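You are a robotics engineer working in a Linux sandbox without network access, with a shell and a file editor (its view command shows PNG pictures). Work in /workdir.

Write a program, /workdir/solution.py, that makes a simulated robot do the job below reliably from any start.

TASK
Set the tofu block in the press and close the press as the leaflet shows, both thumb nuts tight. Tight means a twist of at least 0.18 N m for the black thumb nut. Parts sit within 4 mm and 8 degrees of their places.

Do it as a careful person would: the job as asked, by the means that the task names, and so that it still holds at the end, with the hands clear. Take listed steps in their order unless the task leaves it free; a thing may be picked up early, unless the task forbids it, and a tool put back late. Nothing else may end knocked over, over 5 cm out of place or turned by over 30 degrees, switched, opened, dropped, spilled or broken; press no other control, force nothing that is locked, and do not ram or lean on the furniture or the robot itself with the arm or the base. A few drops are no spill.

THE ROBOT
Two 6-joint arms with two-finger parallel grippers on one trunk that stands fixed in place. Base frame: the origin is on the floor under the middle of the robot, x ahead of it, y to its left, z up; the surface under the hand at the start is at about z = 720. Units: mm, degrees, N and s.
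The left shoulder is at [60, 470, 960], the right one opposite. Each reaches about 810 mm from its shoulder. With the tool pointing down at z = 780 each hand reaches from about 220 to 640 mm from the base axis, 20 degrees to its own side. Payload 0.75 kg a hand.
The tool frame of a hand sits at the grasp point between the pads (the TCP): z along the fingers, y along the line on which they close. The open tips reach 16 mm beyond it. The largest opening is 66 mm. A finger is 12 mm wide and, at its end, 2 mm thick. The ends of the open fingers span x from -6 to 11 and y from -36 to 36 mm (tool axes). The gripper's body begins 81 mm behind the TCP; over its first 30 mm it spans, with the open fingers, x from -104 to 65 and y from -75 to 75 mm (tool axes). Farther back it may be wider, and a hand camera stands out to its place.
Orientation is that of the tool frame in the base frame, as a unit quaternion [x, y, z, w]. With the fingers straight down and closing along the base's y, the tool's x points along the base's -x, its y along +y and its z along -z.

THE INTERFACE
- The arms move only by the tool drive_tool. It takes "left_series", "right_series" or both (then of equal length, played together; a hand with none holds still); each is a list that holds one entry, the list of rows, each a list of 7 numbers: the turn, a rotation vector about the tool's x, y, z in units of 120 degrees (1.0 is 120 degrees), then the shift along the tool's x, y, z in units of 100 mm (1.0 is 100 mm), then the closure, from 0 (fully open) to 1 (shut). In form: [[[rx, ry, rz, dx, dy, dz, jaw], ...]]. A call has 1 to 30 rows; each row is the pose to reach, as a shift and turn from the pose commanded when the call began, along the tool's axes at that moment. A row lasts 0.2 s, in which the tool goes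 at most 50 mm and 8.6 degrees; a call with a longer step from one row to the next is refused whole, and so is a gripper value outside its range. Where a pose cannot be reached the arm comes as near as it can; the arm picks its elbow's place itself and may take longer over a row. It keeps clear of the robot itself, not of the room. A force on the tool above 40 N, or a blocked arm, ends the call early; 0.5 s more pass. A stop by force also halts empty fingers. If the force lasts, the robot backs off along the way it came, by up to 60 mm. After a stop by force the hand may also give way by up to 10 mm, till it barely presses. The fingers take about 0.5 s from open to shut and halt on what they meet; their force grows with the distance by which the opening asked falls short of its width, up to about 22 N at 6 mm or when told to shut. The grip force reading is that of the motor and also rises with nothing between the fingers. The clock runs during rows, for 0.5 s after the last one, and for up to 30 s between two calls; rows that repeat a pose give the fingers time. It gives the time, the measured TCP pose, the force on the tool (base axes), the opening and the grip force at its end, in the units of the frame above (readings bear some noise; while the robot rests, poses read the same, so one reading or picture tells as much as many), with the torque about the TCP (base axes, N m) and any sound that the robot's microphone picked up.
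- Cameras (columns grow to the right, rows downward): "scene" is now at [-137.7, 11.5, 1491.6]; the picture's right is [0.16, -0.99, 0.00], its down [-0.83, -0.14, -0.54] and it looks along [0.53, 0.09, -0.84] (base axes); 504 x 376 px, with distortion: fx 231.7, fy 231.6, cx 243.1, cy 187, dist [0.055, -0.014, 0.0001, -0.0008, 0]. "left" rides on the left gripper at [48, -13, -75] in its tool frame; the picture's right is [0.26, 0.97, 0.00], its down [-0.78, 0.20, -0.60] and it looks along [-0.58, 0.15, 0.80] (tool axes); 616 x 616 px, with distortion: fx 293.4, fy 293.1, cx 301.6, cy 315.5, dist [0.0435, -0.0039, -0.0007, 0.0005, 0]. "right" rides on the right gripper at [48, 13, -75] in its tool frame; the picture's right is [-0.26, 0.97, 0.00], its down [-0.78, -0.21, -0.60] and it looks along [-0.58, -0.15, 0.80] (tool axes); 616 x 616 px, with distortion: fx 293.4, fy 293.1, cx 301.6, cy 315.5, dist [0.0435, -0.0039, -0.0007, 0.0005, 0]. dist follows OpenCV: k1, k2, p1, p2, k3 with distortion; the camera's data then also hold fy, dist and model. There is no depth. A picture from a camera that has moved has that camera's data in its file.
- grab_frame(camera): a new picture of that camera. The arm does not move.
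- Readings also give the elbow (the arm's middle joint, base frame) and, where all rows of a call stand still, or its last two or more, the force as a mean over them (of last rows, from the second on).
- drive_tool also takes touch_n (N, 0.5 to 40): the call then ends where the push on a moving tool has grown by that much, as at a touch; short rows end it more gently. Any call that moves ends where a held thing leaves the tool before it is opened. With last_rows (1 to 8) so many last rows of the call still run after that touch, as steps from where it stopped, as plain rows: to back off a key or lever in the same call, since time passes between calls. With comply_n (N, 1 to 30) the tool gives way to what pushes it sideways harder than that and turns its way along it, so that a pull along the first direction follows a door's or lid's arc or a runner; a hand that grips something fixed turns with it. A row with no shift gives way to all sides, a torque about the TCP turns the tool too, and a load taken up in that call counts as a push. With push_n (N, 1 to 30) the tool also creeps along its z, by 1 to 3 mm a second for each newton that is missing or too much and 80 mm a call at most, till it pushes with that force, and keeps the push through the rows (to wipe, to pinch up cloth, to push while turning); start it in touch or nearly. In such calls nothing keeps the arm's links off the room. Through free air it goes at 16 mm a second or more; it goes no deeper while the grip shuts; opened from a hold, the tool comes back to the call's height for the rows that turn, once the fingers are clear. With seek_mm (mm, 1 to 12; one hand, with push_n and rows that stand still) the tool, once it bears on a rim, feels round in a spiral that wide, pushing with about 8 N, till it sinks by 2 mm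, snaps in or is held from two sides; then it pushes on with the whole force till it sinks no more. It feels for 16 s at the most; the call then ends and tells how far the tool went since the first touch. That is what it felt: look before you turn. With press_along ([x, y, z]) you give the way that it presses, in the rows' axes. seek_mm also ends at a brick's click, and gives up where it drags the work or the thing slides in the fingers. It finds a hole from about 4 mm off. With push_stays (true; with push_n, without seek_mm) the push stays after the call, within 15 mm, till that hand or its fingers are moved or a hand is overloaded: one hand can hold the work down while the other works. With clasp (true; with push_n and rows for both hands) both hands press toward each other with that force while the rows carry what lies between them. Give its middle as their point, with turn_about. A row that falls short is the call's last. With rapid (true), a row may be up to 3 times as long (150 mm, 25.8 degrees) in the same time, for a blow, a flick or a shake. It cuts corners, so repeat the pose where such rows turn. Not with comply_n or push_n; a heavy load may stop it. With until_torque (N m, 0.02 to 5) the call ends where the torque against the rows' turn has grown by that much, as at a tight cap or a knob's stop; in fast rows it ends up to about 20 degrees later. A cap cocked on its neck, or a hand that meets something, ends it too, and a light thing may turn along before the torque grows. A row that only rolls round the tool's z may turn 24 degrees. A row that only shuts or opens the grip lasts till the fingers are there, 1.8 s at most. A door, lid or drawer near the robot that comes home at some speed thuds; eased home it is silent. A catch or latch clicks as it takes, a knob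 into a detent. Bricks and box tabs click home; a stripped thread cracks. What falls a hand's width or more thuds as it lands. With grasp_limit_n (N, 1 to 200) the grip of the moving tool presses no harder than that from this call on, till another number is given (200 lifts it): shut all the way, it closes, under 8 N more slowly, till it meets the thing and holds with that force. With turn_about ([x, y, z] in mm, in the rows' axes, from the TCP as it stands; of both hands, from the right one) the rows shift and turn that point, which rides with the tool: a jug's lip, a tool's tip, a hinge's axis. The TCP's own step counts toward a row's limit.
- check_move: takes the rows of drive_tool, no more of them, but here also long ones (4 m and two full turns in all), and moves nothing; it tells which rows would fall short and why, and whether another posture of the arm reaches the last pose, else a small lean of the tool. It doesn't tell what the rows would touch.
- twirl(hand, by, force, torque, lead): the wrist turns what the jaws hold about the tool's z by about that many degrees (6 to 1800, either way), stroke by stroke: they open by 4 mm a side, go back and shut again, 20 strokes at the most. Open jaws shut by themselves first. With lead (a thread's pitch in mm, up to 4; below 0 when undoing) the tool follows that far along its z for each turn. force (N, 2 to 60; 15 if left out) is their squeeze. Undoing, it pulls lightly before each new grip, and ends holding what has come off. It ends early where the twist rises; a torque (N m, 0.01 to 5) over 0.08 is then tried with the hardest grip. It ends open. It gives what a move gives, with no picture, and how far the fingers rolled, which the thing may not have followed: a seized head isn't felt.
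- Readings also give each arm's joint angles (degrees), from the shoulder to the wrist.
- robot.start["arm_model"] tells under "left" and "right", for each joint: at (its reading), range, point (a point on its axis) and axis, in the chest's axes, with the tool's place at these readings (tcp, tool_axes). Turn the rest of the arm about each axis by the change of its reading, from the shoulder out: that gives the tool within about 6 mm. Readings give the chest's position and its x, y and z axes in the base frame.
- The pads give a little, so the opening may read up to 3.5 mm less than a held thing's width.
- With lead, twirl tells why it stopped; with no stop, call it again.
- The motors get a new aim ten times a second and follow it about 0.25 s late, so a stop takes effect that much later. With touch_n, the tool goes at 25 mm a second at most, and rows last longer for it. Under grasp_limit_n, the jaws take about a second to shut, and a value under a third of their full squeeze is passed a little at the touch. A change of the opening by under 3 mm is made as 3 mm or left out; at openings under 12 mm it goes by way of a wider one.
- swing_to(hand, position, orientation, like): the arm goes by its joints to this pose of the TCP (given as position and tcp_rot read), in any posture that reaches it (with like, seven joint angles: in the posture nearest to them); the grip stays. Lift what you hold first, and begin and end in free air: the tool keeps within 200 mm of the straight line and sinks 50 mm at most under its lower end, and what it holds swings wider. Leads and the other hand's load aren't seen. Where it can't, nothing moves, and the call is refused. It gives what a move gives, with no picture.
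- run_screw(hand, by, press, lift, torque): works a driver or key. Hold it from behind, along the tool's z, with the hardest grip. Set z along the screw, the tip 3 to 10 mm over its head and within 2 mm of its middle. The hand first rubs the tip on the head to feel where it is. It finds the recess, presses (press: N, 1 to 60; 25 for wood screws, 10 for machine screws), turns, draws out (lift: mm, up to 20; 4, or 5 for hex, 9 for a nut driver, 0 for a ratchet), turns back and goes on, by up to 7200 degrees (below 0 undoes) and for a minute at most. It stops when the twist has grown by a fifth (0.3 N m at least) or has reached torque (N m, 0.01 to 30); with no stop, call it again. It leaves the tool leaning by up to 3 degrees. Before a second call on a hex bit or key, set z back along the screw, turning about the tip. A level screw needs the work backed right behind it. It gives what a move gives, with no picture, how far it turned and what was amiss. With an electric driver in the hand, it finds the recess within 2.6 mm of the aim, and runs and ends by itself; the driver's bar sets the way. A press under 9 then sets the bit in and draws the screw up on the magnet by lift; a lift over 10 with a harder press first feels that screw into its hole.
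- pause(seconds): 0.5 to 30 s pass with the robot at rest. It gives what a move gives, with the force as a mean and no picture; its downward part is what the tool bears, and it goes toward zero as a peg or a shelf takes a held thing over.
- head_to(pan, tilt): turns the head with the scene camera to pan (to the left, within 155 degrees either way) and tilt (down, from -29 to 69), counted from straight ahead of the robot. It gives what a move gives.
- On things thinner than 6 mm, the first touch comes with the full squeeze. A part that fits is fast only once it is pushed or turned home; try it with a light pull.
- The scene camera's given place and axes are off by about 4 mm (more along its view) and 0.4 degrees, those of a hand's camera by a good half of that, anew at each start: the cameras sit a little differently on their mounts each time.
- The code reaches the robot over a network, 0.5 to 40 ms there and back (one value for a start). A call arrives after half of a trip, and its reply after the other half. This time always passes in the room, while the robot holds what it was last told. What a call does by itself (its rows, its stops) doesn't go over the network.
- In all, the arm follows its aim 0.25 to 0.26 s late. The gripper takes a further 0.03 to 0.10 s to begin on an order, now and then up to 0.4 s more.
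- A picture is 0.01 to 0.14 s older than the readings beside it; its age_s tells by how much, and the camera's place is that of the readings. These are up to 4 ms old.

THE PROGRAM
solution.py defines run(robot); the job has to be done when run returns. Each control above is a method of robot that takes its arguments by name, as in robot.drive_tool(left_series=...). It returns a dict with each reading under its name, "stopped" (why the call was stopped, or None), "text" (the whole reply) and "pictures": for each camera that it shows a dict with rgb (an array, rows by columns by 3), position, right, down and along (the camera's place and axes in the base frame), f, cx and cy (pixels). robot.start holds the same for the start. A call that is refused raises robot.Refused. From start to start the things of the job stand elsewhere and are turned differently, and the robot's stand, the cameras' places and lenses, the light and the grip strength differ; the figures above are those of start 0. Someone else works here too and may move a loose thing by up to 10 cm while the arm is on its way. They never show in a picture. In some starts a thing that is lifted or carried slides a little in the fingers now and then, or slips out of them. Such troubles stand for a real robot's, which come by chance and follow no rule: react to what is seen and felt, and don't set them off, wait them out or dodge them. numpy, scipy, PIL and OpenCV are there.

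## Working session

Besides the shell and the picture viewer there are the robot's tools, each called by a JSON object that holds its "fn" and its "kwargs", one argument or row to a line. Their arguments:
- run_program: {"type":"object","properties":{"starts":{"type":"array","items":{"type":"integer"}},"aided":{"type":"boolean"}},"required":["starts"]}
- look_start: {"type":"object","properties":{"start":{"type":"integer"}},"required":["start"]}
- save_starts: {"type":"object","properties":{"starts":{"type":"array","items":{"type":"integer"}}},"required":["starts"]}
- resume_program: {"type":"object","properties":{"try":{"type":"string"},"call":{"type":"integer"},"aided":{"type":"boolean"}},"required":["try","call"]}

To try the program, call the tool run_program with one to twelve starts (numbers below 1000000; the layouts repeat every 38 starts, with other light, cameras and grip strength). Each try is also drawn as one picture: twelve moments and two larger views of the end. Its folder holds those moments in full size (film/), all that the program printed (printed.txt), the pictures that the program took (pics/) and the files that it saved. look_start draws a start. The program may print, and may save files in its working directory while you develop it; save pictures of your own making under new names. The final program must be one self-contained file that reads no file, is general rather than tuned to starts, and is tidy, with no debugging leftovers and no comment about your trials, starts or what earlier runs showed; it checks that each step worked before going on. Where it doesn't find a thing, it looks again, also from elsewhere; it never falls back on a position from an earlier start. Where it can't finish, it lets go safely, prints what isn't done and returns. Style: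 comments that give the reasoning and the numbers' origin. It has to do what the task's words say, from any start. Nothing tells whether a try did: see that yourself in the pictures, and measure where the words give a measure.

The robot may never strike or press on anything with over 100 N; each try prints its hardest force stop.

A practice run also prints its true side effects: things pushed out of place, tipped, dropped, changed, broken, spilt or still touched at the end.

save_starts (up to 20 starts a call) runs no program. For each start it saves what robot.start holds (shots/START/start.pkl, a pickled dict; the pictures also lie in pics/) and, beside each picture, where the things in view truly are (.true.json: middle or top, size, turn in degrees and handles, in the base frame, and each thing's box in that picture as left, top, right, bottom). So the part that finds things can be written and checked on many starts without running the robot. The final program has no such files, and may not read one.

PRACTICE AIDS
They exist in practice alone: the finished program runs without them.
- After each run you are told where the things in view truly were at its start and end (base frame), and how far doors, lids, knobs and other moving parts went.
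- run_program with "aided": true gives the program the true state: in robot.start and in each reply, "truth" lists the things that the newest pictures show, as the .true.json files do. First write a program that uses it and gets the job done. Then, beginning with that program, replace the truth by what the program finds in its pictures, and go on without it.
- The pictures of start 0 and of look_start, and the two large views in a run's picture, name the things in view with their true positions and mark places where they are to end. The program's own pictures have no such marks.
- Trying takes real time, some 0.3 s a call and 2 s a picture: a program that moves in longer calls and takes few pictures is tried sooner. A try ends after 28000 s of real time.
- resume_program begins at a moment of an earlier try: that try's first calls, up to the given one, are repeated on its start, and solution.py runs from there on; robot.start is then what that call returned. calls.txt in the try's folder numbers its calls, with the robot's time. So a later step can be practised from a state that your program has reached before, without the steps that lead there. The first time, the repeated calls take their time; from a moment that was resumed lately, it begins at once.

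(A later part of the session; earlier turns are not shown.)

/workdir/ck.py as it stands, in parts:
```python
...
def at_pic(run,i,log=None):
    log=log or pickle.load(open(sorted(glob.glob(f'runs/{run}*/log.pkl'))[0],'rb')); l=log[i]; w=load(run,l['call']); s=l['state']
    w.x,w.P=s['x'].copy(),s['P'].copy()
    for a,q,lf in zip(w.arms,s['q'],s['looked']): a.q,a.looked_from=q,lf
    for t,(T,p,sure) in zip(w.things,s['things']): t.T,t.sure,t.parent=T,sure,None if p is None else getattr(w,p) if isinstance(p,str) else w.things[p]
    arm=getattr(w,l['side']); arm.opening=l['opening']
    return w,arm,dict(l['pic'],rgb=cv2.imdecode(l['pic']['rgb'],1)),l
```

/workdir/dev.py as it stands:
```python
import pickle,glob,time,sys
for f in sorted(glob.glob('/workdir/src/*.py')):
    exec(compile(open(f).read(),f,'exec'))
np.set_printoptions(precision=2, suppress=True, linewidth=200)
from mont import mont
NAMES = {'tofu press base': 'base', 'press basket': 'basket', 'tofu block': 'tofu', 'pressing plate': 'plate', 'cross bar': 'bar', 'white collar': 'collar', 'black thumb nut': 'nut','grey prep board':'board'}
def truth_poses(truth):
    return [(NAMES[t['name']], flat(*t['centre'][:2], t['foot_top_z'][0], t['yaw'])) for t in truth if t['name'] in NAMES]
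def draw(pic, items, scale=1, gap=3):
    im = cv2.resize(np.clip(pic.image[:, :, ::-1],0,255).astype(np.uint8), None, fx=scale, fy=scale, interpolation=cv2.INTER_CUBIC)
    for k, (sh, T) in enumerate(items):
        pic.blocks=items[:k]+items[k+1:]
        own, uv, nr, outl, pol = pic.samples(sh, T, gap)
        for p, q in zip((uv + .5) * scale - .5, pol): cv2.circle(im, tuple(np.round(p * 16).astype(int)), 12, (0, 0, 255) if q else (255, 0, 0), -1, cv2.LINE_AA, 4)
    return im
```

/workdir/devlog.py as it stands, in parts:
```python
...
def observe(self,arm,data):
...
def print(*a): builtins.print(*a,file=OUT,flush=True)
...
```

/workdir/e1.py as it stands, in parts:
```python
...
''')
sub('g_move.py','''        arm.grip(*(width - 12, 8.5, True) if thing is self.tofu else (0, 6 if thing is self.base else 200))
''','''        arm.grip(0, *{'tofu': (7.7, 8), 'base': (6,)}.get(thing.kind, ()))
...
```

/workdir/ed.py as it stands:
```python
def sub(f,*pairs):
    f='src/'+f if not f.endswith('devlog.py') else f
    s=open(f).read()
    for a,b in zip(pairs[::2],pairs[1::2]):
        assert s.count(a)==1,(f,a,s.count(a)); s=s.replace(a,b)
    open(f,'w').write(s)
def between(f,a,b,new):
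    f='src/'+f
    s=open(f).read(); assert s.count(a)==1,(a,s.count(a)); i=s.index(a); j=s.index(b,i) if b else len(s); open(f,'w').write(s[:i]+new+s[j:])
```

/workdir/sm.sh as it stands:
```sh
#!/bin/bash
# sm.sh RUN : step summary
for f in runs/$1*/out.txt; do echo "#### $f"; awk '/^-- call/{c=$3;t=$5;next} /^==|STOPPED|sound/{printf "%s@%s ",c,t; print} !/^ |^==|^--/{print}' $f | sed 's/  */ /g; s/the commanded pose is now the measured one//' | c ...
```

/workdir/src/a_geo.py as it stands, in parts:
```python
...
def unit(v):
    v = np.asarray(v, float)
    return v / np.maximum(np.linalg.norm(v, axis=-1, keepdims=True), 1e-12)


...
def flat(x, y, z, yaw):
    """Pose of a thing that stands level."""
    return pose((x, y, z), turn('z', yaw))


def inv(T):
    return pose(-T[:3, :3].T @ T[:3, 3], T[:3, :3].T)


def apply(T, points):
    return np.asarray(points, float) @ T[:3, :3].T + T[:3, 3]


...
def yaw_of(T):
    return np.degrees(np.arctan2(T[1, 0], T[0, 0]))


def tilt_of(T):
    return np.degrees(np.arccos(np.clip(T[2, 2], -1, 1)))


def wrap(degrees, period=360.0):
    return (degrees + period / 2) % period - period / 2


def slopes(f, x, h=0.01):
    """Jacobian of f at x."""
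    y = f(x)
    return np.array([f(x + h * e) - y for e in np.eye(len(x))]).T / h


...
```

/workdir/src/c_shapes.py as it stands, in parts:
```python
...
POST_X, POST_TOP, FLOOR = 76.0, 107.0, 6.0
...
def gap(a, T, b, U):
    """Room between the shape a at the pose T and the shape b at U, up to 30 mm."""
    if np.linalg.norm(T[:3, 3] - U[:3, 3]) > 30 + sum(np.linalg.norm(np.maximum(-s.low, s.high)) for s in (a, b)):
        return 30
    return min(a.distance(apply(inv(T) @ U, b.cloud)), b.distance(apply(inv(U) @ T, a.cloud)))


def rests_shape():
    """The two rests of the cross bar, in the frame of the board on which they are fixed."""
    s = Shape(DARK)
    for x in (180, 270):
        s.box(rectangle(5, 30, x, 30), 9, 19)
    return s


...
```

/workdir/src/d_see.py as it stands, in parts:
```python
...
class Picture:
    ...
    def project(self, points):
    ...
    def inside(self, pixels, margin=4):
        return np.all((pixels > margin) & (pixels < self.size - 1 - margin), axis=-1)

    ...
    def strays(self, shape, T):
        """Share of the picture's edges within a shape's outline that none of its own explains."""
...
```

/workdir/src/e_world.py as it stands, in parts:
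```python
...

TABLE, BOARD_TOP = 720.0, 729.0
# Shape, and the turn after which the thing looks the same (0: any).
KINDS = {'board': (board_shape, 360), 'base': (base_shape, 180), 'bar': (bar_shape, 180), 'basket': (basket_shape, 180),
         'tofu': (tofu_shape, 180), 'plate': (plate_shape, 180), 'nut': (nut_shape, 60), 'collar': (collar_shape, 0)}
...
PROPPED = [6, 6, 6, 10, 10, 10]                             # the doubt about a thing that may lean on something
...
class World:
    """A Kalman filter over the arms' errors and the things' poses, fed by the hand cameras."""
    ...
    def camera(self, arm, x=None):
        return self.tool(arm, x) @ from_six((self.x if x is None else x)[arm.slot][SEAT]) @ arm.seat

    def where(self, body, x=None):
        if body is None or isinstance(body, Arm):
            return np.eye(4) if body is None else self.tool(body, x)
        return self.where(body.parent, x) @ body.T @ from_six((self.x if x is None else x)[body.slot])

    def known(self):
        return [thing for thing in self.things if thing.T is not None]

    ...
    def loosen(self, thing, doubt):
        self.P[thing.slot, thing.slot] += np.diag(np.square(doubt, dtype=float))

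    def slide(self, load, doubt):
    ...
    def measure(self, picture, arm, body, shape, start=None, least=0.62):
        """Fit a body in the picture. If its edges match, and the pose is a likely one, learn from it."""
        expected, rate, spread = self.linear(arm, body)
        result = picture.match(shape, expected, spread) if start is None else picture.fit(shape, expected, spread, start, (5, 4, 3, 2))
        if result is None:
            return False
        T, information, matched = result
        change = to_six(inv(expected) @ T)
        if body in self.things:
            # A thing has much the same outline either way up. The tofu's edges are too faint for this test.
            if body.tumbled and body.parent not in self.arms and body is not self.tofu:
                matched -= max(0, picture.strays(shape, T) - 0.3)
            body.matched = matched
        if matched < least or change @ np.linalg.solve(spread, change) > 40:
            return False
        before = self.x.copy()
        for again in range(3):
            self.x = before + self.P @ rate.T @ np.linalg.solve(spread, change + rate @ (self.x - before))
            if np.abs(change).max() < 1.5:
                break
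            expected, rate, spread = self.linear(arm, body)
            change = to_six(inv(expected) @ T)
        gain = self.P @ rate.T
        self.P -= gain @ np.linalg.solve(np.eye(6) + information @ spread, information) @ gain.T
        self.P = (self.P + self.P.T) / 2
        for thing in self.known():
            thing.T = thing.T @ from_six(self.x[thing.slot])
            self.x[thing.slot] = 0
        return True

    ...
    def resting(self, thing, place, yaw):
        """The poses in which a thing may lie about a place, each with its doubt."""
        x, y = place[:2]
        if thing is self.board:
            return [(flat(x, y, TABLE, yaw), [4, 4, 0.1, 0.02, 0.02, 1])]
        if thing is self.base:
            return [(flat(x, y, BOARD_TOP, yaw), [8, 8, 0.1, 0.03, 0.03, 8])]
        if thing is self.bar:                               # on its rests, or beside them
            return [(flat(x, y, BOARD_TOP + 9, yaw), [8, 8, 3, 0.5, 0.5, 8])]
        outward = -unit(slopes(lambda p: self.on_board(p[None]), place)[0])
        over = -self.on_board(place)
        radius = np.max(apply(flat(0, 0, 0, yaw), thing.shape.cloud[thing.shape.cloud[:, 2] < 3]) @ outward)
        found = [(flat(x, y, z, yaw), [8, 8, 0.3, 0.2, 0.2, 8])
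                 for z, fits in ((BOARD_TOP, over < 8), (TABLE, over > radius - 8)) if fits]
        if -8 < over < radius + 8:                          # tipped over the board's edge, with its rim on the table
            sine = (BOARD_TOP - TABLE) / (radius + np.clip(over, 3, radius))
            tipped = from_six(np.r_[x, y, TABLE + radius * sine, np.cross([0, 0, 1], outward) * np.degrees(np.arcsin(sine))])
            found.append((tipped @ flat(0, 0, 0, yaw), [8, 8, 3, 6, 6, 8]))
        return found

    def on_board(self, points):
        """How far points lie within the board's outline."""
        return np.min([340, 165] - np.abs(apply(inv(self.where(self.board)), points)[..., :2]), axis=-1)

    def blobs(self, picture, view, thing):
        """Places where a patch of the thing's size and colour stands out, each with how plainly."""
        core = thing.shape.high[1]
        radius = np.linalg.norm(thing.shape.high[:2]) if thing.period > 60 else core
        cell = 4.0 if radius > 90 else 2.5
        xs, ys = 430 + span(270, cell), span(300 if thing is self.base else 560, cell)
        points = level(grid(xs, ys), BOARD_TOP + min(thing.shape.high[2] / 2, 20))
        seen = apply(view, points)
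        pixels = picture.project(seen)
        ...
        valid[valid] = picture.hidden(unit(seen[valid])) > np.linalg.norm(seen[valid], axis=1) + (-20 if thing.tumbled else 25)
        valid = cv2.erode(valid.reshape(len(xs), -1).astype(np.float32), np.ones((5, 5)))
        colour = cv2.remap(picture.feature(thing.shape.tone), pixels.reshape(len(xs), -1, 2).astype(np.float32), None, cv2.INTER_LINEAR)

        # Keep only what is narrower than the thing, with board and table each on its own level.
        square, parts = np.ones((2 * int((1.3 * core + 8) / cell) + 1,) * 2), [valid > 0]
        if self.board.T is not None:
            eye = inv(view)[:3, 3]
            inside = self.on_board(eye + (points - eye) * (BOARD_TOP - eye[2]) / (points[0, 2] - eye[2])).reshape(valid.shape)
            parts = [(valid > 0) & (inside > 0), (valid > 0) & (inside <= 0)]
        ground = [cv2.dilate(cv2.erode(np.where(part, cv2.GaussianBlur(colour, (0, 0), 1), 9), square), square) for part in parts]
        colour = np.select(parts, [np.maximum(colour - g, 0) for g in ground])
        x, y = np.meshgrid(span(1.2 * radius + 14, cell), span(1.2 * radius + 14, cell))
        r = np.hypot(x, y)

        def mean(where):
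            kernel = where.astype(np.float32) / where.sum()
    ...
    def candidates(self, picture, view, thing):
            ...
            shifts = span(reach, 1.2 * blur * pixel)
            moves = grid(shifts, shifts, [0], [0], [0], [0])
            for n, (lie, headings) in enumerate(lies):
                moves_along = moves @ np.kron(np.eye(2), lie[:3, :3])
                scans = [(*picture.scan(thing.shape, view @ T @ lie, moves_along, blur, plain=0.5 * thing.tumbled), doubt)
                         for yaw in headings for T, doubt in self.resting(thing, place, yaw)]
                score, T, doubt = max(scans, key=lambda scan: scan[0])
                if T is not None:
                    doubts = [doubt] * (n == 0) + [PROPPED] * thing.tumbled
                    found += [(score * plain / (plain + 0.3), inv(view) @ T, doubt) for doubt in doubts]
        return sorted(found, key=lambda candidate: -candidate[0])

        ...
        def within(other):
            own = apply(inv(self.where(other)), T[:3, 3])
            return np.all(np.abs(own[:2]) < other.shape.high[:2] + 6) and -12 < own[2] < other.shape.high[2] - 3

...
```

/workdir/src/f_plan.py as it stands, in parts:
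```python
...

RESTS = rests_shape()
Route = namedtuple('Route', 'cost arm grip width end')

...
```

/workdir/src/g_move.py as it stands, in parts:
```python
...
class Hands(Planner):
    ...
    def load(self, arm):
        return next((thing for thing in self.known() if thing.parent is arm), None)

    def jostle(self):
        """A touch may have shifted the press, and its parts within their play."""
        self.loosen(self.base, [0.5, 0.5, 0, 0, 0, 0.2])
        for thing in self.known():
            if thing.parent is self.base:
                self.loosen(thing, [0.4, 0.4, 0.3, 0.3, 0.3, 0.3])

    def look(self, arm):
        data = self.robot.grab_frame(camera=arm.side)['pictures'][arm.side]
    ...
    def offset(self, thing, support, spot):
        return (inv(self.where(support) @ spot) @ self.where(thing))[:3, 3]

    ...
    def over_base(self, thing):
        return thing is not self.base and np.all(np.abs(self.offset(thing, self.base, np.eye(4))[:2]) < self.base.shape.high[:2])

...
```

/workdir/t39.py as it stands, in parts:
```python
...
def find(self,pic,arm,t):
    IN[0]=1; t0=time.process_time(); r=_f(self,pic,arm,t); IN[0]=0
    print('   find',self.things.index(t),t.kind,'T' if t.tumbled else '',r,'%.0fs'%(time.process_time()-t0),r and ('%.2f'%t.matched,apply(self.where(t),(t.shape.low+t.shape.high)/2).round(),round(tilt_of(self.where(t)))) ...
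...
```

View /workdir/v/a.png

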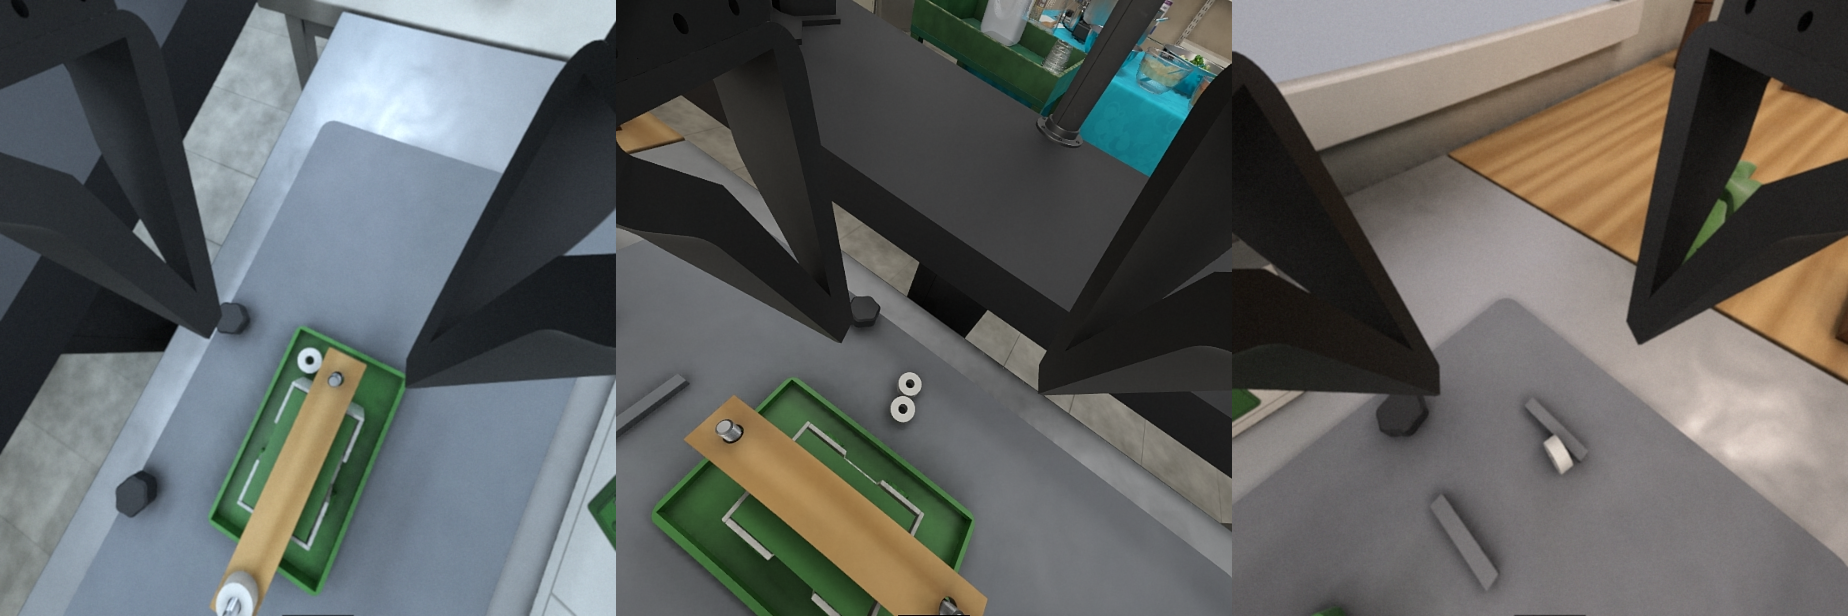

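```bash
cd /workdir; for r in 026 028 031 032; do ./sm.sh $r | awk '/^####/{print;next} /install|aside|right/{last=$0} /left the tool/&&/SETBACK/{print "     ",last}' ; done | cut -c1-140
```

```text
#### runs/026_start11/out.txt
#### runs/026_start13/out.txt
#### runs/026_start26/out.txt
      48@69.9 == aside collar left 6 [509. 208. 729.]
      48@69.9 == aside collar left 6 [509. 208. 729.]
      155@215.4 == install tofu left 22 [ 2. 0. 31. 0. 180. 0.]
#### runs/026_start3/out.txt
#### runs/028_start0/out.txt
      126@187.5 == install plate left 3 [ -2. 0. 26. 180. -0. 0.]
      402@600.0 == screw -1 0 0.13 right
#### runs/028_start11/out.txt
#### runs/028_start13/out.txt
#### runs/028_start15/out.txt
#### runs/028_start26/out.txt
      48@72.5 == aside collar left 0 [513. 207. 729.]
#### runs/028_start3/out.txt
#### runs/028_start5/out.txt
      80@122.5 == install tofu left 26 [ -2. 0. 31. 180. -0. 0.]
      117@180.6 == install plate left 20 [ 5. 0. 25. -0. -168. -0.]
      135@211.4 == install plate left 19 [ 5. 0. 25. -0. -168. -0.]
#### runs/028_start7/out.txt
      125@209.6 == SETBACK the right arm was stopped in row 5 (right hand): the held thing left the tool; 
#### runs/031_start1/out.txt
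      62@129.7 == install basket left 2 [-34. 32. 43. 180. -0. 0.]
#### runs/031_start10/out.txt
      82@167.1 == install basket left 6 [-34. -32. 43. 180. -0. 0.]
      100@195.4 == install basket left 7 [ 34. -32. 43. 0. 180. 0.]
#### runs/031_start11/out.txt
#### runs/031_start23/out.txt
#### runs/031_start37/out.txt
#### runs/031_start4/out.txt
#### runs/031_start5/out.txt
      158@285.8 == install plate left 12 [ 4. 0. 25. -0. -174. -0.]
      305@558.8 == SETBACK the right arm was stopped in row 7 (right hand): the held thing left the tool; 
#### runs/031_start8/out.txt
      148@281.0 == SETBACK the right arm was stopped in row 4 (right hand): the held thing left the tool; 
#### runs/032_start12/out.txt
      213@463.8 == aside plate left 16 [483. 233. 729.]
#### runs/032_start14/out.txt
#### runs/032_start17/out.txt
      123@249.7 == install tofu left 25 [ -2. 0. 31. 180. -0. 0.]
#### runs/032_start19/out.txt
#### runs/032_start20/out.txt
      147@268.5 == install plate left 0 [ -2. 0. 26. 180. -0. 0.]
#### runs/032_start22/out.txt
```

```bash
cd /workdir; cat t34.py; cat ed.py; cp -r src src_bak6; grep -h "||" runs/03[12]*/out.txt | wc -l; python3 - <<'E'
import pickle,glob,collections
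for f in sorted(glob.glob('/workdir/runs/0[23]*/log.pkl')):
    try: log=pickle.load(open(f,'rb'))
    except Exception as e: print(f,e); continue
    out=collections.defaultdict(list)
    for i,l in enumerate(log):
        held=[t[1] for t in l['state']['things'] if isinstance(t[1],str)] if 'state' in l else [1]
        if held: continue
        for u in l.get('truth') or []:
            if u.get('tilt',0)>8: out[(u['name'],int(u['tilt'])//3*3,tuple(int(c)//8*8 for c in u['centre']))].append(i)
    if out: print(f.split('/')[-2],dict(out))
E
```

```text
"""t34.py RUN idx thing-index : find a tumbled thing afresh"""
from ck import *
run=sys.argv[1]; log=pickle.load(open(sorted(glob.glob(f'runs/{run}*/log.pkl'))[0],'rb')); ims=[]
_m=World.measure
def measure(self,picture,arm,body,shape,start=None,least=0.62):
    T0=self.where(body); r=_m(self,picture,arm,body,shape,start,least)
    if V and least>1: print('      try',to_six(T0)[:3].round(),'tilt %.0f'%tilt_of(T0),'matched %.2f'%body.matched)
    return r
World.measure=measure; V=len(sys.argv)>4
for i in eval(sys.argv[2]):
    w,arm,data,l=at_pic(run,i,log); t=w.things[int(sys.argv[3])]
    for o in w.things: o.tumbled=False; o.width=56
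    t.T=None; t.sure=False; t.parent=None; t.tumbled=True; t.seen=False; t.matched=0
    pic=w.observe(arm,data); t0=time.process_time(); ok=w.find(pic,arm,t); C=inv(w.camera(arm))
    tr=[(u['centre'],u['tilt']) for u in l['truth'] or [] if NAMES.get(u['name'])==t.kind]
    print(i,ok,'%.1fs'%(time.process_time()-t0),ok and ('%.2f'%t.matched,apply(w.where(t),(t.shape.low+t.shape.high)/2).round(),round(tilt_of(w.where(t)))),tr)
    im=cv2.rotate(draw(pic,[(o.shape,C@w.where(o)) for o in w.known() if o is not w.board]+[(pic.fingers,C@w.tool(arm))],1,5),cv2.ROTATE_180)
    cv2.putText(im,str(i),(5,25),0,0.9,(0,255,255),2); ims.append(im)
mont(ims[:6],'v/a.png',3,1)
def sub(f,*pairs):
    f='src/'+f if not f.endswith('devlog.py') else f
    s=open(f).read()
    for a,b in zip(pairs[::2],pairs[1::2]):
        assert s.count(a)==1,(f,a,s.count(a)); s=s.replace(a,b)
    open(f,'w').write(s)
def between(f,a,b,new):
    f='src/'+f
    s=open(f).read(); assert s.count(a)==1,(a,s.count(a)); i=s.index(a); j=s.index(b,i) if b else len(s); open(f,'w').write(s[:i]+new+s[j:])
246
026_start11 {('white collar', 42, (280, -112, 728)): [0, 1, 2, 3, 4, 5, 6, 7, 8, 9, 10, 11, 12, 13, 14, 15, 16, 17, 18, 19, 20, 21, 22, 23, 24, 25, 26, 27, 28, 29, 30, 31, 32, 33, 34, 35, 36, 37, 38, 39, 40, 41, 42, 43, 44, 45, 46, 47, 48, 49, 50, 51, 52, 53, 54, 55, 56, 57, 58, 59, 60, 61, 62, 63, 64, 65, 66, 67, 68, 69, 70, 71, 72, 73, 74, 75, 76, 77, 78, 79, 80, 81, 82, 83, 84, 85, 86, 87, 88, 89, 90, 91, 92, 93, 94, 95, 96, 97, 98, 99, 100, 101, 102, 103, 104, 105, 106, 107, 108, 109, 110, 111, 112, 113, 114, 115, 116, 117, 118, 119, 120, 121, 122, 123, 124, 125, 126, 127, 128, 129, 130, 131, 132, 133, 134, 135, 136, 137, 138, 139, 140, 141, 142, 143, 144, 145, 146, 147, 148, 149, 150, 151, 152, 153, 154,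 155, 156, 157, 158, 159, 160, 161, 162, 163, 164, 165, 166, 167, 168, 169, 170, 171, 172, 173, 174, 175, 176, 177, 178, 179, 180, 181, 182, 183, 184, 185, 186, 187, 188, 189, 190, 191, 192, 193, 194, 195, 196, 197, 198, 199, 200, 201, 202, 203, 204, 205, 206, 207, 208, 209, 210, 211, 212, 213, 214, 215, 216, 217, 218, 219, 220, 221, 222, 223, 224, 225, 226, 227, 228, 229, 230, 231, 232, 233, 234, 235, 236, 237, 238, 239, 240, 241, 242, 243, 244, 245, 246, 247, 248, 249, 250, 251, 252, 253, 254, 255, 256, 257, 258, 259, 260, 261, 262, 263, 264, 265, 266, 267, 268, 269, 270, 271, 272, 273, 274, 275, 276, 277, 278, 279, 280, 281, 282, 283, 284, 285, 286, 287, 288, 289, 290, 291, 292, 293, 294, 295, 296, 297, 298, 299, 300, 301, 302, 303, 304, 305, 306, 307, 308, 309, 310, 311, 312, 313, 314, 315, 316, 317, 318, 319, 320, 321, 322, 323, 324, 325, 326, 327, 328, 329, 330, 331, 332, 333, 334, 335, 336, 337, 338, 339, 340, 341, 342, 343, 344, 345, 346, 347, 348, 349, 350, 351, 352, 353, 354, 355, 356, 357, 358, 359, 360, 361, 362, 363, 364, 365, 366, 367, 368, 369, 370, 371, 372, 373, 374, 375, 376, 377, 378, 379, 380, 381, 382, 383, 384, 385, 386, 387, 388, 389, 390, 391, 392, 393, 394, 395, 396, 397, 398, 399, 400, 401, 402, 403, 404, 405, 406, 407, 408, 409, 410, 411, 412, 413, 414, 415, 416, 417, 418, 419, 420, 421, 422, 423, 424, 425, 426, 427, 428, 429, 430, 431, 432, 433, 434, 435, 436, 437, 438, 439, 440, 441, 442, 443, 444, 445, 446, 447, 448, 449, 450, 451, 452, 453, 454, 455, 456, 457, 458, 459, 460, 461, 462, 463, 464, 465, 466, 467, 468, 469, 470, 471, 472, 473, 474]}
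028_start11 {('white collar', 42, (280, -112, 728)): [0, 1, 2, 3, 4, 5, 6, 7, 8, 9, 10, 11, 16, 17, 18, 23, 24, 25, 26, 27, 28, 41, 42, 43, 48, 49, 50, 56, 57, 58, 63, 64, 65, 71, 72, 73, 79, 80, 81, 82, 83, 84, 85, 86, 87, 88, 89, 90, 91, 92, 93, 94, 95]}
028_start15 {('white collar', 39, (272, -232, 728)): [0, 1, 2, 3, 4, 5, 6, 7, 8, 9, 10, 11, 16, 17, 18, 24, 25, 26, 31, 32, 33, 37, 38, 39, 44, 45, 46, 54, 55, 56]}
031_start1 {('press basket', 18, (488, 176, 760)): [23, 24, 25, 26, 27, 28, 29, 30, 31, 32, 33, 34, 35, 36, 37, 38, 39, 40, 41, 42, 43, 44, 45, 46, 47, 48, 49, 50, 51, 52, 53, 54, 55, 56, 57, 58, 59, 60, 61, 62, 63, 64, 65, 66, 67, 68, 69, 70, 71, 72, 73, 74, 75, 76, 77, 78, 79, 80, 81, 82, 83, 84, 85, 86, 87, 88, 89, 90, 91, 92, 93, 94, 95, 96, 97, 98]}
031_start11 {('white collar', 42, (280, -112, 728)): [0, 1, 2, 3, 4, 5, 6, 7, 8, 9, 10, 11, 16, 17, 18, 23, 24, 25, 26, 27, 28, 33, 34, 35, 41, 42, 43, 48, 49, 50, 56, 57, 58, 64, 65, 66]}
031_start5 {('black thumb nut', 180, (408, -296, 736)): [101, 102, 103, 104, 105, 106, 107, 108, 109, 110, 111, 112, 113, 114, 115]}
032_start14 {('pressing plate', 15, (352, 88, 752)): [49, 50, 51], ('black thumb nut', 90, (360, -208, 744)): [97, 98, 99, 100, 102, 103, 104, 107, 108, 109, 112, 113, 114, 119, 120, 121], ('black thumb nut', 180, (472, 240, 736)): [102, 103, 104], ('black thumb nut', 90, (480, 264, 744)): [107, 108, 109]}
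032_start17 {('press basket', 12, (464, 152, 760)): [16, 17, 18, 19], ('black thumb nut', 180, (264, -216, 736)): [100, 101, 102, 103, 108, 109, 110, 112, 113, 114, 115, 120, 121, 122], ('black thumb nut', 90, (344, 232, 744)): [125, 126, 127]}
032_start19 {('press basket', 9, (432, 200, 760)): [27, 28, 29], ('cross bar', 171, (448, -96, 744)): [61, 62, 63, 64], ('cross bar', 180, (408, 56, 808)): [70, 71, 72, 74, 75, 76, 77, 78, 79, 80, 81, 82, 83, 84, 86, 87, 88, 89, 90, 91, 92, 93, 94, 95, 96, 97, 98, 99, 105], ('white collar', 90, (416, -192, 736)): [74, 75, 76, 77, 78, 79, 80, 81, 82, 83, 84, 86, 87, 88, 89, 92, 93, 94, 96, 97]}
```

```bash
cd /workdir; export OMP_NUM_THREADS=1 OPENBLAS_NUM_THREADS=1; cat > t41.py <<'E'
"""t41.py part nparts [v] : tumbled-find evaluation"""
from ck import *
CASES=[('031_start1','basket',[23,24,25,26,27,28,30,33]),('031_start5','nut',[101,102,103,104,105,107]),('032_start14','plate',[49,50,51]),('032_start14','nut',[97,98,99,102,103,107,108,113,119,120]),
('032_start17','basket',[16,17,18]),('032_start17','nut',[100,101,102,108,113,120,121,125,126]),('032_start19','basket',[27,28]),('032_start19','bar',[61,62,63]),('032_start19','collar',[74,75,76,77,78,79,80,81,82,83,84,86,87,88,89,92,93,94,97,98]),
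('031_start11','collar',[64,65,66]),('032_start20','collar',[68,69,70,71,77,78,81]),('032_start22','collar',[74,75,76,77,88]),('032_start22','plate',[44,45,46,47]),('032_start22','bar',[57,58,59,60]),('032_start20','bar',[55,56,57,58]),('032_start22','tofu',[29,30,31,32])]
if len(sys.argv)>3 and sys.argv[3]!='-': CASES=eval(sys.argv[3])
V=len(sys.argv)>4
_m=World.measure
def measure(self,picture,arm,body,shape,start=None,least=0.62):
    T0=self.where(body); r=_m(self,picture,arm,body,shape,start,least)
    if V and least>1: print('      try',apply(T0,(shape.low+shape.high)/2).round(),'tilt %.0f'%tilt_of(T0),'doubt %.1f'%np.sqrt(np.trace(self.P[body.slot,body.slot][3:,3:])),'matched %.2f'%body.matched)
    return r
World.measure=measure
n=0; tot=Counter()
for run,kind,idx in CASES:
    log=pickle.load(open(sorted(glob.glob(f'runs/{run}*/log.pkl'))[0],'rb'))
    for i in idx:
        n+=1
        if n%int(sys.argv[2])!=int(sys.argv[1]): continue
        w,arm,data,l=at_pic(run,i,log)
        if any(t.parent in w.arms for t in w.things): continue
        tr=[u for u in l['truth'] or [] if NAMES.get(u['name'])==kind and u['centre'][2]<790]
        ts=[t for t in w.things if t.kind==kind and not (t.post and t.sure)]
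        for o in w.things: o.tumbled=False; o.width=56
        for t in ts: t.T=None; t.sure=False; t.parent=None; t.tumbled=True; t.seen=False; t.matched=0; t.post=None
        pic=w.observe(arm,data); C=inv(w.camera(arm)); s=''
        vis=[u for u in tr if pic.inside(pic.project(apply(C,u['centre'])),25) and np.linalg.norm(apply(C,u['centre']))<330]
        for t in ts:
            t0=time.process_time(); ok=w.find(pic,arm,t)
            if not ok: s+=' none'; break
            c=apply(w.where(t),(t.shape.low+t.shape.high)/2); u=min(tr,key=lambda u:np.linalg.norm(u['centre']-c),default=None)
            if u is None or np.linalg.norm(u['centre']-c)>15: s+=' GHOST %s %.2f'%(np.r_[c,tilt_of(w.where(t))].round(),t.matched); tot['ghost']+=1; continue
            a,b=tilt_of(w.where(t)),u['tilt']
            if kind in('collar','bar','tofu'): a,b=min(a,180-a),min(b,180-b)
            good=np.linalg.norm(u['centre']-c)<5.5 and abs(a-b)<8; tot['good' if good else 'bad']+=1
            s+=' %s d%s tilt %.0f/%.0f m%.2f %.0fs;'%('ok' if good else 'BAD',(c-u['centre']).round(),a,b,t.matched,time.process_time()-t0)
        tot['vis']+=len(vis); print(run,kind,i,'vis',len(vis),s,flush=True)
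print(tot)
E
(python3 t41.py 0 2 > o1.txt 2>&1 & python3 t41.py 1 2 > o2.txt 2>&1; wait); sort -k1,2 -k3n o1.txt o2.txt | tee old41.txt
```

```text
031_start1 basket 23 vis 1  ok d[-0. -1. -0.] tilt 20/20 m0.95 16s;
031_start1 basket 24 vis 1  ok d[ 0. -1. -1.] tilt 20/20 m0.99 19s;
031_start1 basket 25 vis 1  ok d[ 0. -0. -1.] tilt 20/20 m0.99 17s;
031_start1 basket 26 vis 1  none
031_start1 basket 27 vis 0  none
031_start1 basket 28 vis 0  none
031_start1 basket 30 vis 0  none
031_start1 basket 33 vis 1  ok d[ 1. -0. -1.] tilt 20/20 m0.99 14s;
031_start11 collar 64 vis 0  none
031_start11 collar 65 vis 1  none
031_start11 collar 66 vis 1  none
031_start5 nut 101 vis 2  BAD d[-8. -3.  1.] tilt 0/0 m0.91 9s; BAD d[-10.  -2.   2.] tilt 177/180 m0.85 6s;
031_start5 nut 102 vis 2  BAD d[-8. -3.  1.] tilt 0/0 m0.96 9s; BAD d[-9. -2. -0.] tilt 179/180 m0.90 10s;
031_start5 nut 103 vis 2  BAD d[-9. -2. -0.] tilt 180/180 m0.86 12s; none
031_start5 nut 104 vis 1  BAD d[-9. -2.  1.] tilt 179/180 m0.77 11s; none
031_start5 nut 105 vis 2  BAD d[-8. -3.  1.] tilt 0/0 m0.96 9s; BAD d[-9. -2. -0.] tilt 179/180 m0.89 10s;
031_start5 nut 107 vis 1  BAD d[-10.  -2.   1.] tilt 179/180 m0.85 10s; none
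032_start14 nut 97 vis 1  BAD d[-7.  3.  1.] tilt 0/0 m0.96 7s; none
032_start14 nut 98 vis 1  BAD d[-4.  3.  3.] tilt 92/90 m0.89 9s; none
032_start14 nut 99 vis 1  BAD d[-6.  3.  1.] tilt 0/0 m0.82 8s; none
032_start14 nut 102 vis 1  BAD d[-6.  5.  3.] tilt 178/180 m0.85 6s; none
032_start14 nut 103 vis 1  BAD d[-6.  4. -0.] tilt 180/180 m0.80 10s; BAD d[-6.  4. -5.] tilt 1/180 m0.78 8s;
032_start14 nut 107 vis 1  BAD d[-6.  4. -2.] tilt 90/90 m0.81 8s; none
032_start14 nut 108 vis 1  BAD d[-5.  3. -1.] tilt 91/90 m0.90 11s; none
032_start14 nut 113 vis 1  BAD d[-6.  4.  1.] tilt 0/0 m0.81 9s; none
032_start14 nut 119 vis 0  none
032_start14 nut 120 vis 1  BAD d[-3.  5. -1.] tilt 90/90 m0.83 9s;
032_start14 plate 49 vis 1  BAD d[-6.  3. -2.] tilt 14/15 m0.96 8s;
032_start14 plate 50 vis 1  BAD d[-6.  4. -0.] tilt 14/15 m0.97 12s;
032_start14 plate 51 vis 1  BAD d[-6.  3. -0.] tilt 14/15 m0.97 13s;
032_start17 basket 16 vis 1  none
032_start17 basket 17 vis 1  ok d[ 1.  3. -0.] tilt 13/13 m0.99 20s;
032_start17 basket 18 vis 1  ok d[ 1.  4. -0.] tilt 13/13 m0.98 16s;
032_start17 nut 100 vis 0  BAD d[4. 5. 1.] tilt 0/0 m0.91 8s; none
032_start17 nut 101 vis 1  BAD d[4. 5. 1.] tilt 0/0 m0.89 7s; BAD d[4. 4. 3.] tilt 178/180 m0.80 6s;
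032_start17 nut 102 vis 1  BAD d[4. 5. 1.] tilt 0/0 m0.78 11s; none
032_start17 nut 108 vis 1  ok d[3. 4. 1.] tilt 0/0 m0.79 8s; none
032_start17 nut 113 vis 2  ok d[3. 3. 1.] tilt 0/0 m0.94 9s; BAD d[ 4.  4. -0.] tilt 179/180 m0.86 8s;
032_start17 nut 120 vis 0  none
032_start17 nut 121 vis 1  ok d[ 4.  4. -0.] tilt 180/180 m0.81 9s;
032_start17 nut 125 vis 1  ok d[ 2.  3. -2.] tilt 90/90 m0.86 11s;
032_start17 nut 126 vis 1  ok d[ 0.  3. -2.] tilt 90/90 m0.90 12s;
032_start19 bar 61 vis 1  ok d[-2.  1.  3.] tilt 13/8 m0.88 4s;
032_start19 bar 62 vis 1  ok d[-2.  1. -0.] tilt 8/8 m0.93 4s;
032_start19 bar 63 vis 1  ok d[-2.  1.  0.] tilt 9/8 m0.85 4s;
032_start19 basket 27 vis 1  ok d[-4.  0.  0.] tilt 11/11 m0.97 18s;
032_start19 basket 28 vis 1  none
032_start19 collar 74 vis 1  none
032_start19 collar 75 vis 1  BAD d[-2.  1.  4.] tilt 8/0 m1.00 3s; none
032_start19 collar 76 vis 1  BAD d[-2.  1.  4.] tilt 14/0 m1.00 3s; none
032_start19 collar 77 vis 1  BAD d[-1.  1.  2.] tilt 9/0 m1.00 2s; none
032_start19 collar 78 vis 0  none
032_start19 collar 79 vis 0  none
032_start19 collar 80 vis 1  none
032_start19 collar 81 vis 1  none
032_start19 collar 82 vis 2  BAD d[-2.  2.  0.] tilt 21/0 m1.00 3s; GHOST [ 421. -108.  735.   89.] 0.96
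032_start19 collar 83 vis 2  BAD d[-2. -1. -2.] tilt 16/0 m1.00 5s; BAD d[-2. -2. -3.] tilt 69/0 m0.78 4s;
032_start19 collar 84 vis 1  ok d[-2.  1.  0.] tilt 0/0 m0.97 5s; GHOST [ 261. -398.  729.   14.] 0.95
032_start19 collar 86 vis 1  BAD d[-2.  1.  3.] tilt 13/0 m1.00 2s; none
032_start19 collar 87 vis 1  BAD d[-1.  2. -0.] tilt 17/0 m0.98 3s; none
032_start19 collar 88 vis 1  ok d[-2.  1.  0.] tilt 0/0 m0.83 3s; none
032_start19 collar 89 vis 1  none
032_start19 collar 92 vis 1  none
032_start19 collar 93 vis 1  none
032_start19 collar 94 vis 2  BAD d[-2.  4. -0.] tilt 23/0 m0.83 3s; none
032_start19 collar 97 vis 1  BAD d[-1. -4. -8.] tilt 24/0 m1.00 2s; BAD d[-2. -3. -6.] tilt 16/0 m1.00 2s;
032_start19 collar 98 vis 1  BAD d[-4.  2. -1.] tilt 16/0 m1.00 3s; none
032_start20 bar 56 vis 1  ok d[-2.  4.  1.] tilt 0/0 m0.98 7s;
032_start20 bar 57 vis 1  ok d[-2.  4.  2.] tilt 1/0 m0.98 4s;
032_start20 bar 58 vis 1  ok d[-2.  4.  1.] tilt 1/0 m0.99 4s;
032_start20 collar 68 vis 1  ok d[-2.  5.  0.] tilt 0/0 m0.96 3s; none
032_start20 collar 69 vis 2  ok d[-2.  4.  0.] tilt 0/0 m0.98 4s; none
032_start20 collar 70 vis 2  ok d[-2.  4.  0.] tilt 0/0 m0.98 3s; GHOST [ 418. -106.  738.   95.] 1.00
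032_start20 collar 71 vis 2  ok d[-2.  4.  0.] tilt 0/0 m0.96 4s; none
032_start20 collar 77 vis 2  ok d[-3.  3.  0.] tilt 0/0 m0.76 4s; ok d[-3.  3.  0.] tilt 0/0 m0.74 3s;
032_start20 collar 78 vis 2  ok d[-2.  4.  0.] tilt 0/0 m0.96 5s; BAD d[-4.  4. -2.] tilt 14/0 m1.00 5s;
032_start20 collar 81 vis 2  BAD d[-5.  3. -3.] tilt 18/0 m1.00 2s; BAD d[-6.  3. -5.] tilt 23/0 m1.00 2s;
032_start22 bar 57 vis 1  BAD d[-2. -1.  4.] tilt 16/6 m0.95 7s;
032_start22 bar 58 vis 1  ok d[-3. -0.  1.] tilt 7/6 m0.95 3s;
032_start22 bar 59 vis 1  ok d[-2. -1.  0.] tilt 6/6 m0.98 8s;
032_start22 collar 74 vis 1  BAD d[-3. -1.  3.] tilt 14/0 m0.92 2s; none
032_start22 collar 75 vis 1  BAD d[-1. -1. -1.] tilt 17/0 m1.00 3s; none
032_start22 collar 76 vis 1  ok d[-3. -1.  0.] tilt 0/0 m0.96 3s; none
032_start22 collar 77 vis 1  BAD d[-2. -1.  1.] tilt 15/0 m1.00 4s; none
032_start22 collar 88 vis 1  BAD d[-3. -1. -8.] tilt 0/0 m1.00 2s;
032_start22 plate 44 vis 1  ok d[-4. -2. -0.] tilt 0/0 m0.95 9s;
032_start22 plate 46 vis 1  ok d[-3. -1.  0.] tilt 0/0 m0.97 8s;
032_start22 plate 47 vis 1  ok d[-3. -1.  0.] tilt 0/0 m0.97 6s;
032_start22 tofu 30 vis 1  ok d[-3. -2. -0.] tilt 0/0 m0.95 3s;
032_start22 tofu 31 vis 1  ok d[-4. -2. -0.] tilt 0/0 m1.00 5s;
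032_start22 tofu 32 vis 1  ok d[-4. -2. -0.] tilt 0/0 m0.99 5s;
Counter({'vis': 47, 'bad': 24, 'good': 18, 'ghost': 1})
Counter({'vis': 49, 'bad': 23, 'good': 18, 'ghost': 2})
```

```bash
cd /workdir; export OMP_NUM_THREADS=1 OPENBLAS_NUM_THREADS=1; python3 - <<'E'
from ed import *
sub('f_plan.py',"RESTS = rests_shape()\n","")
sub('e_world.py',"TABLE, BOARD_TOP = 720.0, 729.0\n","TABLE, BOARD_TOP = 720.0, 729.0\nRESTS = rests_shape()\n",
"""        self.P[thing.slot, thing.slot] += np.diag(np.square(doubt, dtype=float))
""","""        \"\"\"Add to the doubt about a thing's shifts along and turns about the room's axes.\"\"\"
        rate = np.kron(np.eye(2), self.where(thing)[:3, :3].T) * doubt
        self.P[thing.slot, thing.slot] += rate @ rate.T
""",
"""                matched -= max(0, picture.strays(shape, T) - 0.3)
""","""                matched -= max(0, picture.strays(shape, T) - 0.3)
            if body.tumbled and body.parent is None:
                matched -= 0.1 * max(0, self.sunk(body, self.camera(arm) @ T) - 3)
""")
between('e_world.py',"        outward = -unit(slopes(","        radius = np.max(apply(flat","""        in_base = self.within(self.base, place) if thing.tumbled else -np.inf
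        floor = [(flat(x, y, BOARD_TOP + FLOOR + 1, yaw), [8, 8, 0.5, 0.3, 0.3, 8])] if in_base > 4 else []
        if in_base > 12:
            return floor
        outward = -unit(slopes(lambda p: self.within(self.board, p[None]), place)[0])
        over = -self.within(self.board, place)
""")
between('e_world.py',"    def on_board(self","    def blobs(",'''    def within(self, thing, points):
        """How far points lie within the outline of the board or the base."""
        return np.min(thing.shape.high[:2] - np.abs(apply(inv(self.where(thing)), points)[..., :2]), axis=-1)

    def room(self, thing, T):
        """Room between a thing at T and the nearest other one."""
        others = [(other.shape, self.where(other)) for other in self.known() if other.sure and other not in (thing, self.board)]
        return min(gap(thing.shape, T, *other) for other in others + [(RESTS, self.where(self.board))])

    def sunk(self, thing, T):
        """How deep a thing at T would be in another one, or in what it lies on."""
        points = apply(T, thing.shape.cloud)
        ground = np.select([self.within(under, points) > 3 for under in (self.base, self.board)], [BOARD_TOP + FLOOR, BOARD_TOP], TABLE)
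        return max(np.max(ground - points[:, 2]), -1.5 * self.room(thing, T))

''')
sub('e_world.py',"        return found\n\n    def within","        return found + floor\n\n    def within",
"inside = self.on_board(eye","inside = self.within(self.board, eye",
"""                    doubts = [doubt] * (n == 0) + [PROPPED] * thing.tumbled
""","""                    doubts = [np.maximum(doubt, [0, 0, 1, 2, 2, 0]) if n else doubt]
                    doubts += [PROPPED] * (thing.tumbled and self.room(thing, inv(view) @ T) < 12)
""")
sub('g_move.py',"""        self.loosen(self.base, [0.5, 0.5, 0, 0, 0, 0.2])
        for thing in self.known():
            if thing.parent is self.base:
""","""        for thing in self.known():
            if thing is self.base:
                self.loosen(thing, [0.5, 0.5, 0, 0, 0, 0.2])
            elif thing.parent is self.base:
""",
"return thing is not self.base and np.all(np.abs(self.offset(thing, self.base, np.eye(4))[:2]) < self.base.shape.high[:2])","return thing is not self.base and self.within(self.base, self.where(thing)[:3, 3]) > 0")
s=open('t41.py').read()
s=s.replace("        vis=[","        B=[u for u in l['truth'] or [] if NAMES.get(u['name'])=='board'] or BB; BB=B; Tb=flat(*B[0]['centre'][:2],720,B[0]['yaw']); Wb=w.where(w.board); Tb=min((Tb@flat(0,0,0,a) for a in (0,90,180,270)),key=lambda T:abs(wrap(yaw_of(T)-yaw_of(Wb))))\n        tr=[dict(u,centre=apply(Wb@inv(Tb),u['centre'])) for u in tr]\n        vis=[").replace("<5.5 and","<4 and")
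open('t41.py','w').write(s)
E
grep -n "on_board" src/*.py; (python3 t41.py 0 2 > o1.txt 2>&1 & python3 t41.py 1 2 > o2.txt 2>&1; wait); sort -k1,2 -k3n o1.txt o2.txt | grep -v "vis 0  none"
```

```text
                                               ~~~~~~~~~~~~~~~^^^^^^^^^^^^^^^^^^^^^^
                                               ~~~~~~~~~~~~~~~^^^^^^^^^^^^^^^^^^^^^^
                               ~~~~~~^^^^^^^^^^^
                               ~~~~~~^^^^^^^^^^^
                 ~~~~~~^^^^^^^^^^^^^^^^^^^^^^^^^^^^^^^^^^^^^^^^^^^^^^^^^^^^^^^^
                 ~~~~~~^^^^^^^^^^^^^^^^^^^^^^^^^^^^^^^^^^^^^^^^^^^^^^^^^^^^^^^^
              ~~~~~~~~~~^~~~~~~~~~~~~~~~~~~~~~~~~~~~~~~~~~~~~~~~~~~~~~~~~~~~~~~~~~
              ~~~~~~~~~~^~~~~~~~~~~~~~~~~~~~~~~~~~~~~~~~~~~~~~~~~~~~~~~~~~~~~~~~~~
    doubts += [PROPPED] * (thing.tumbled and self.room(thing, inv(view) @ T) < 12)
    doubts += [PROPPED] * (thing.tumbled and self.room(thing, inv(view) @ T) < 12)
    for guess in sorted(guesses(), key=lambda guess: attempt(guess, np.inf)[1])[-1:] if thing.tumbled else guesses():
    for guess in sorted(guesses(), key=lambda guess: attempt(guess, np.inf)[1])[-1:] if thing.tumbled else guesses():
    found = [(T, doubt) for score, T, doubt in self.candidates(picture, view, thing) if score > 0.05
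    found = [(T, doubt) for score, T, doubt in self.candidates(picture, view, thing) if score > 0.05
    t0=time.process_time(); ok=w.find(pic,arm,t)
    t0=time.process_time(); ok=w.find(pic,arm,t)
  File "/workdir/src/e_world.py", line 324, in candidates
  File "/workdir/src/e_world.py", line 324, in candidates
  File "/workdir/src/e_world.py", line 358, in guesses
  File "/workdir/src/e_world.py", line 358, in guesses
  File "/workdir/src/e_world.py", line 373, in find
  File "/workdir/src/e_world.py", line 373, in find
  File "/workdir/t41.py", line 31, in <module>
  File "/workdir/t41.py", line 31, in <module>
Traceback (most recent call last):
Traceback (most recent call last):
TypeError: can't multiply sequence by non-int of type 'numpy.bool'
TypeError: can't multiply sequence by non-int of type 'numpy.bool'
```

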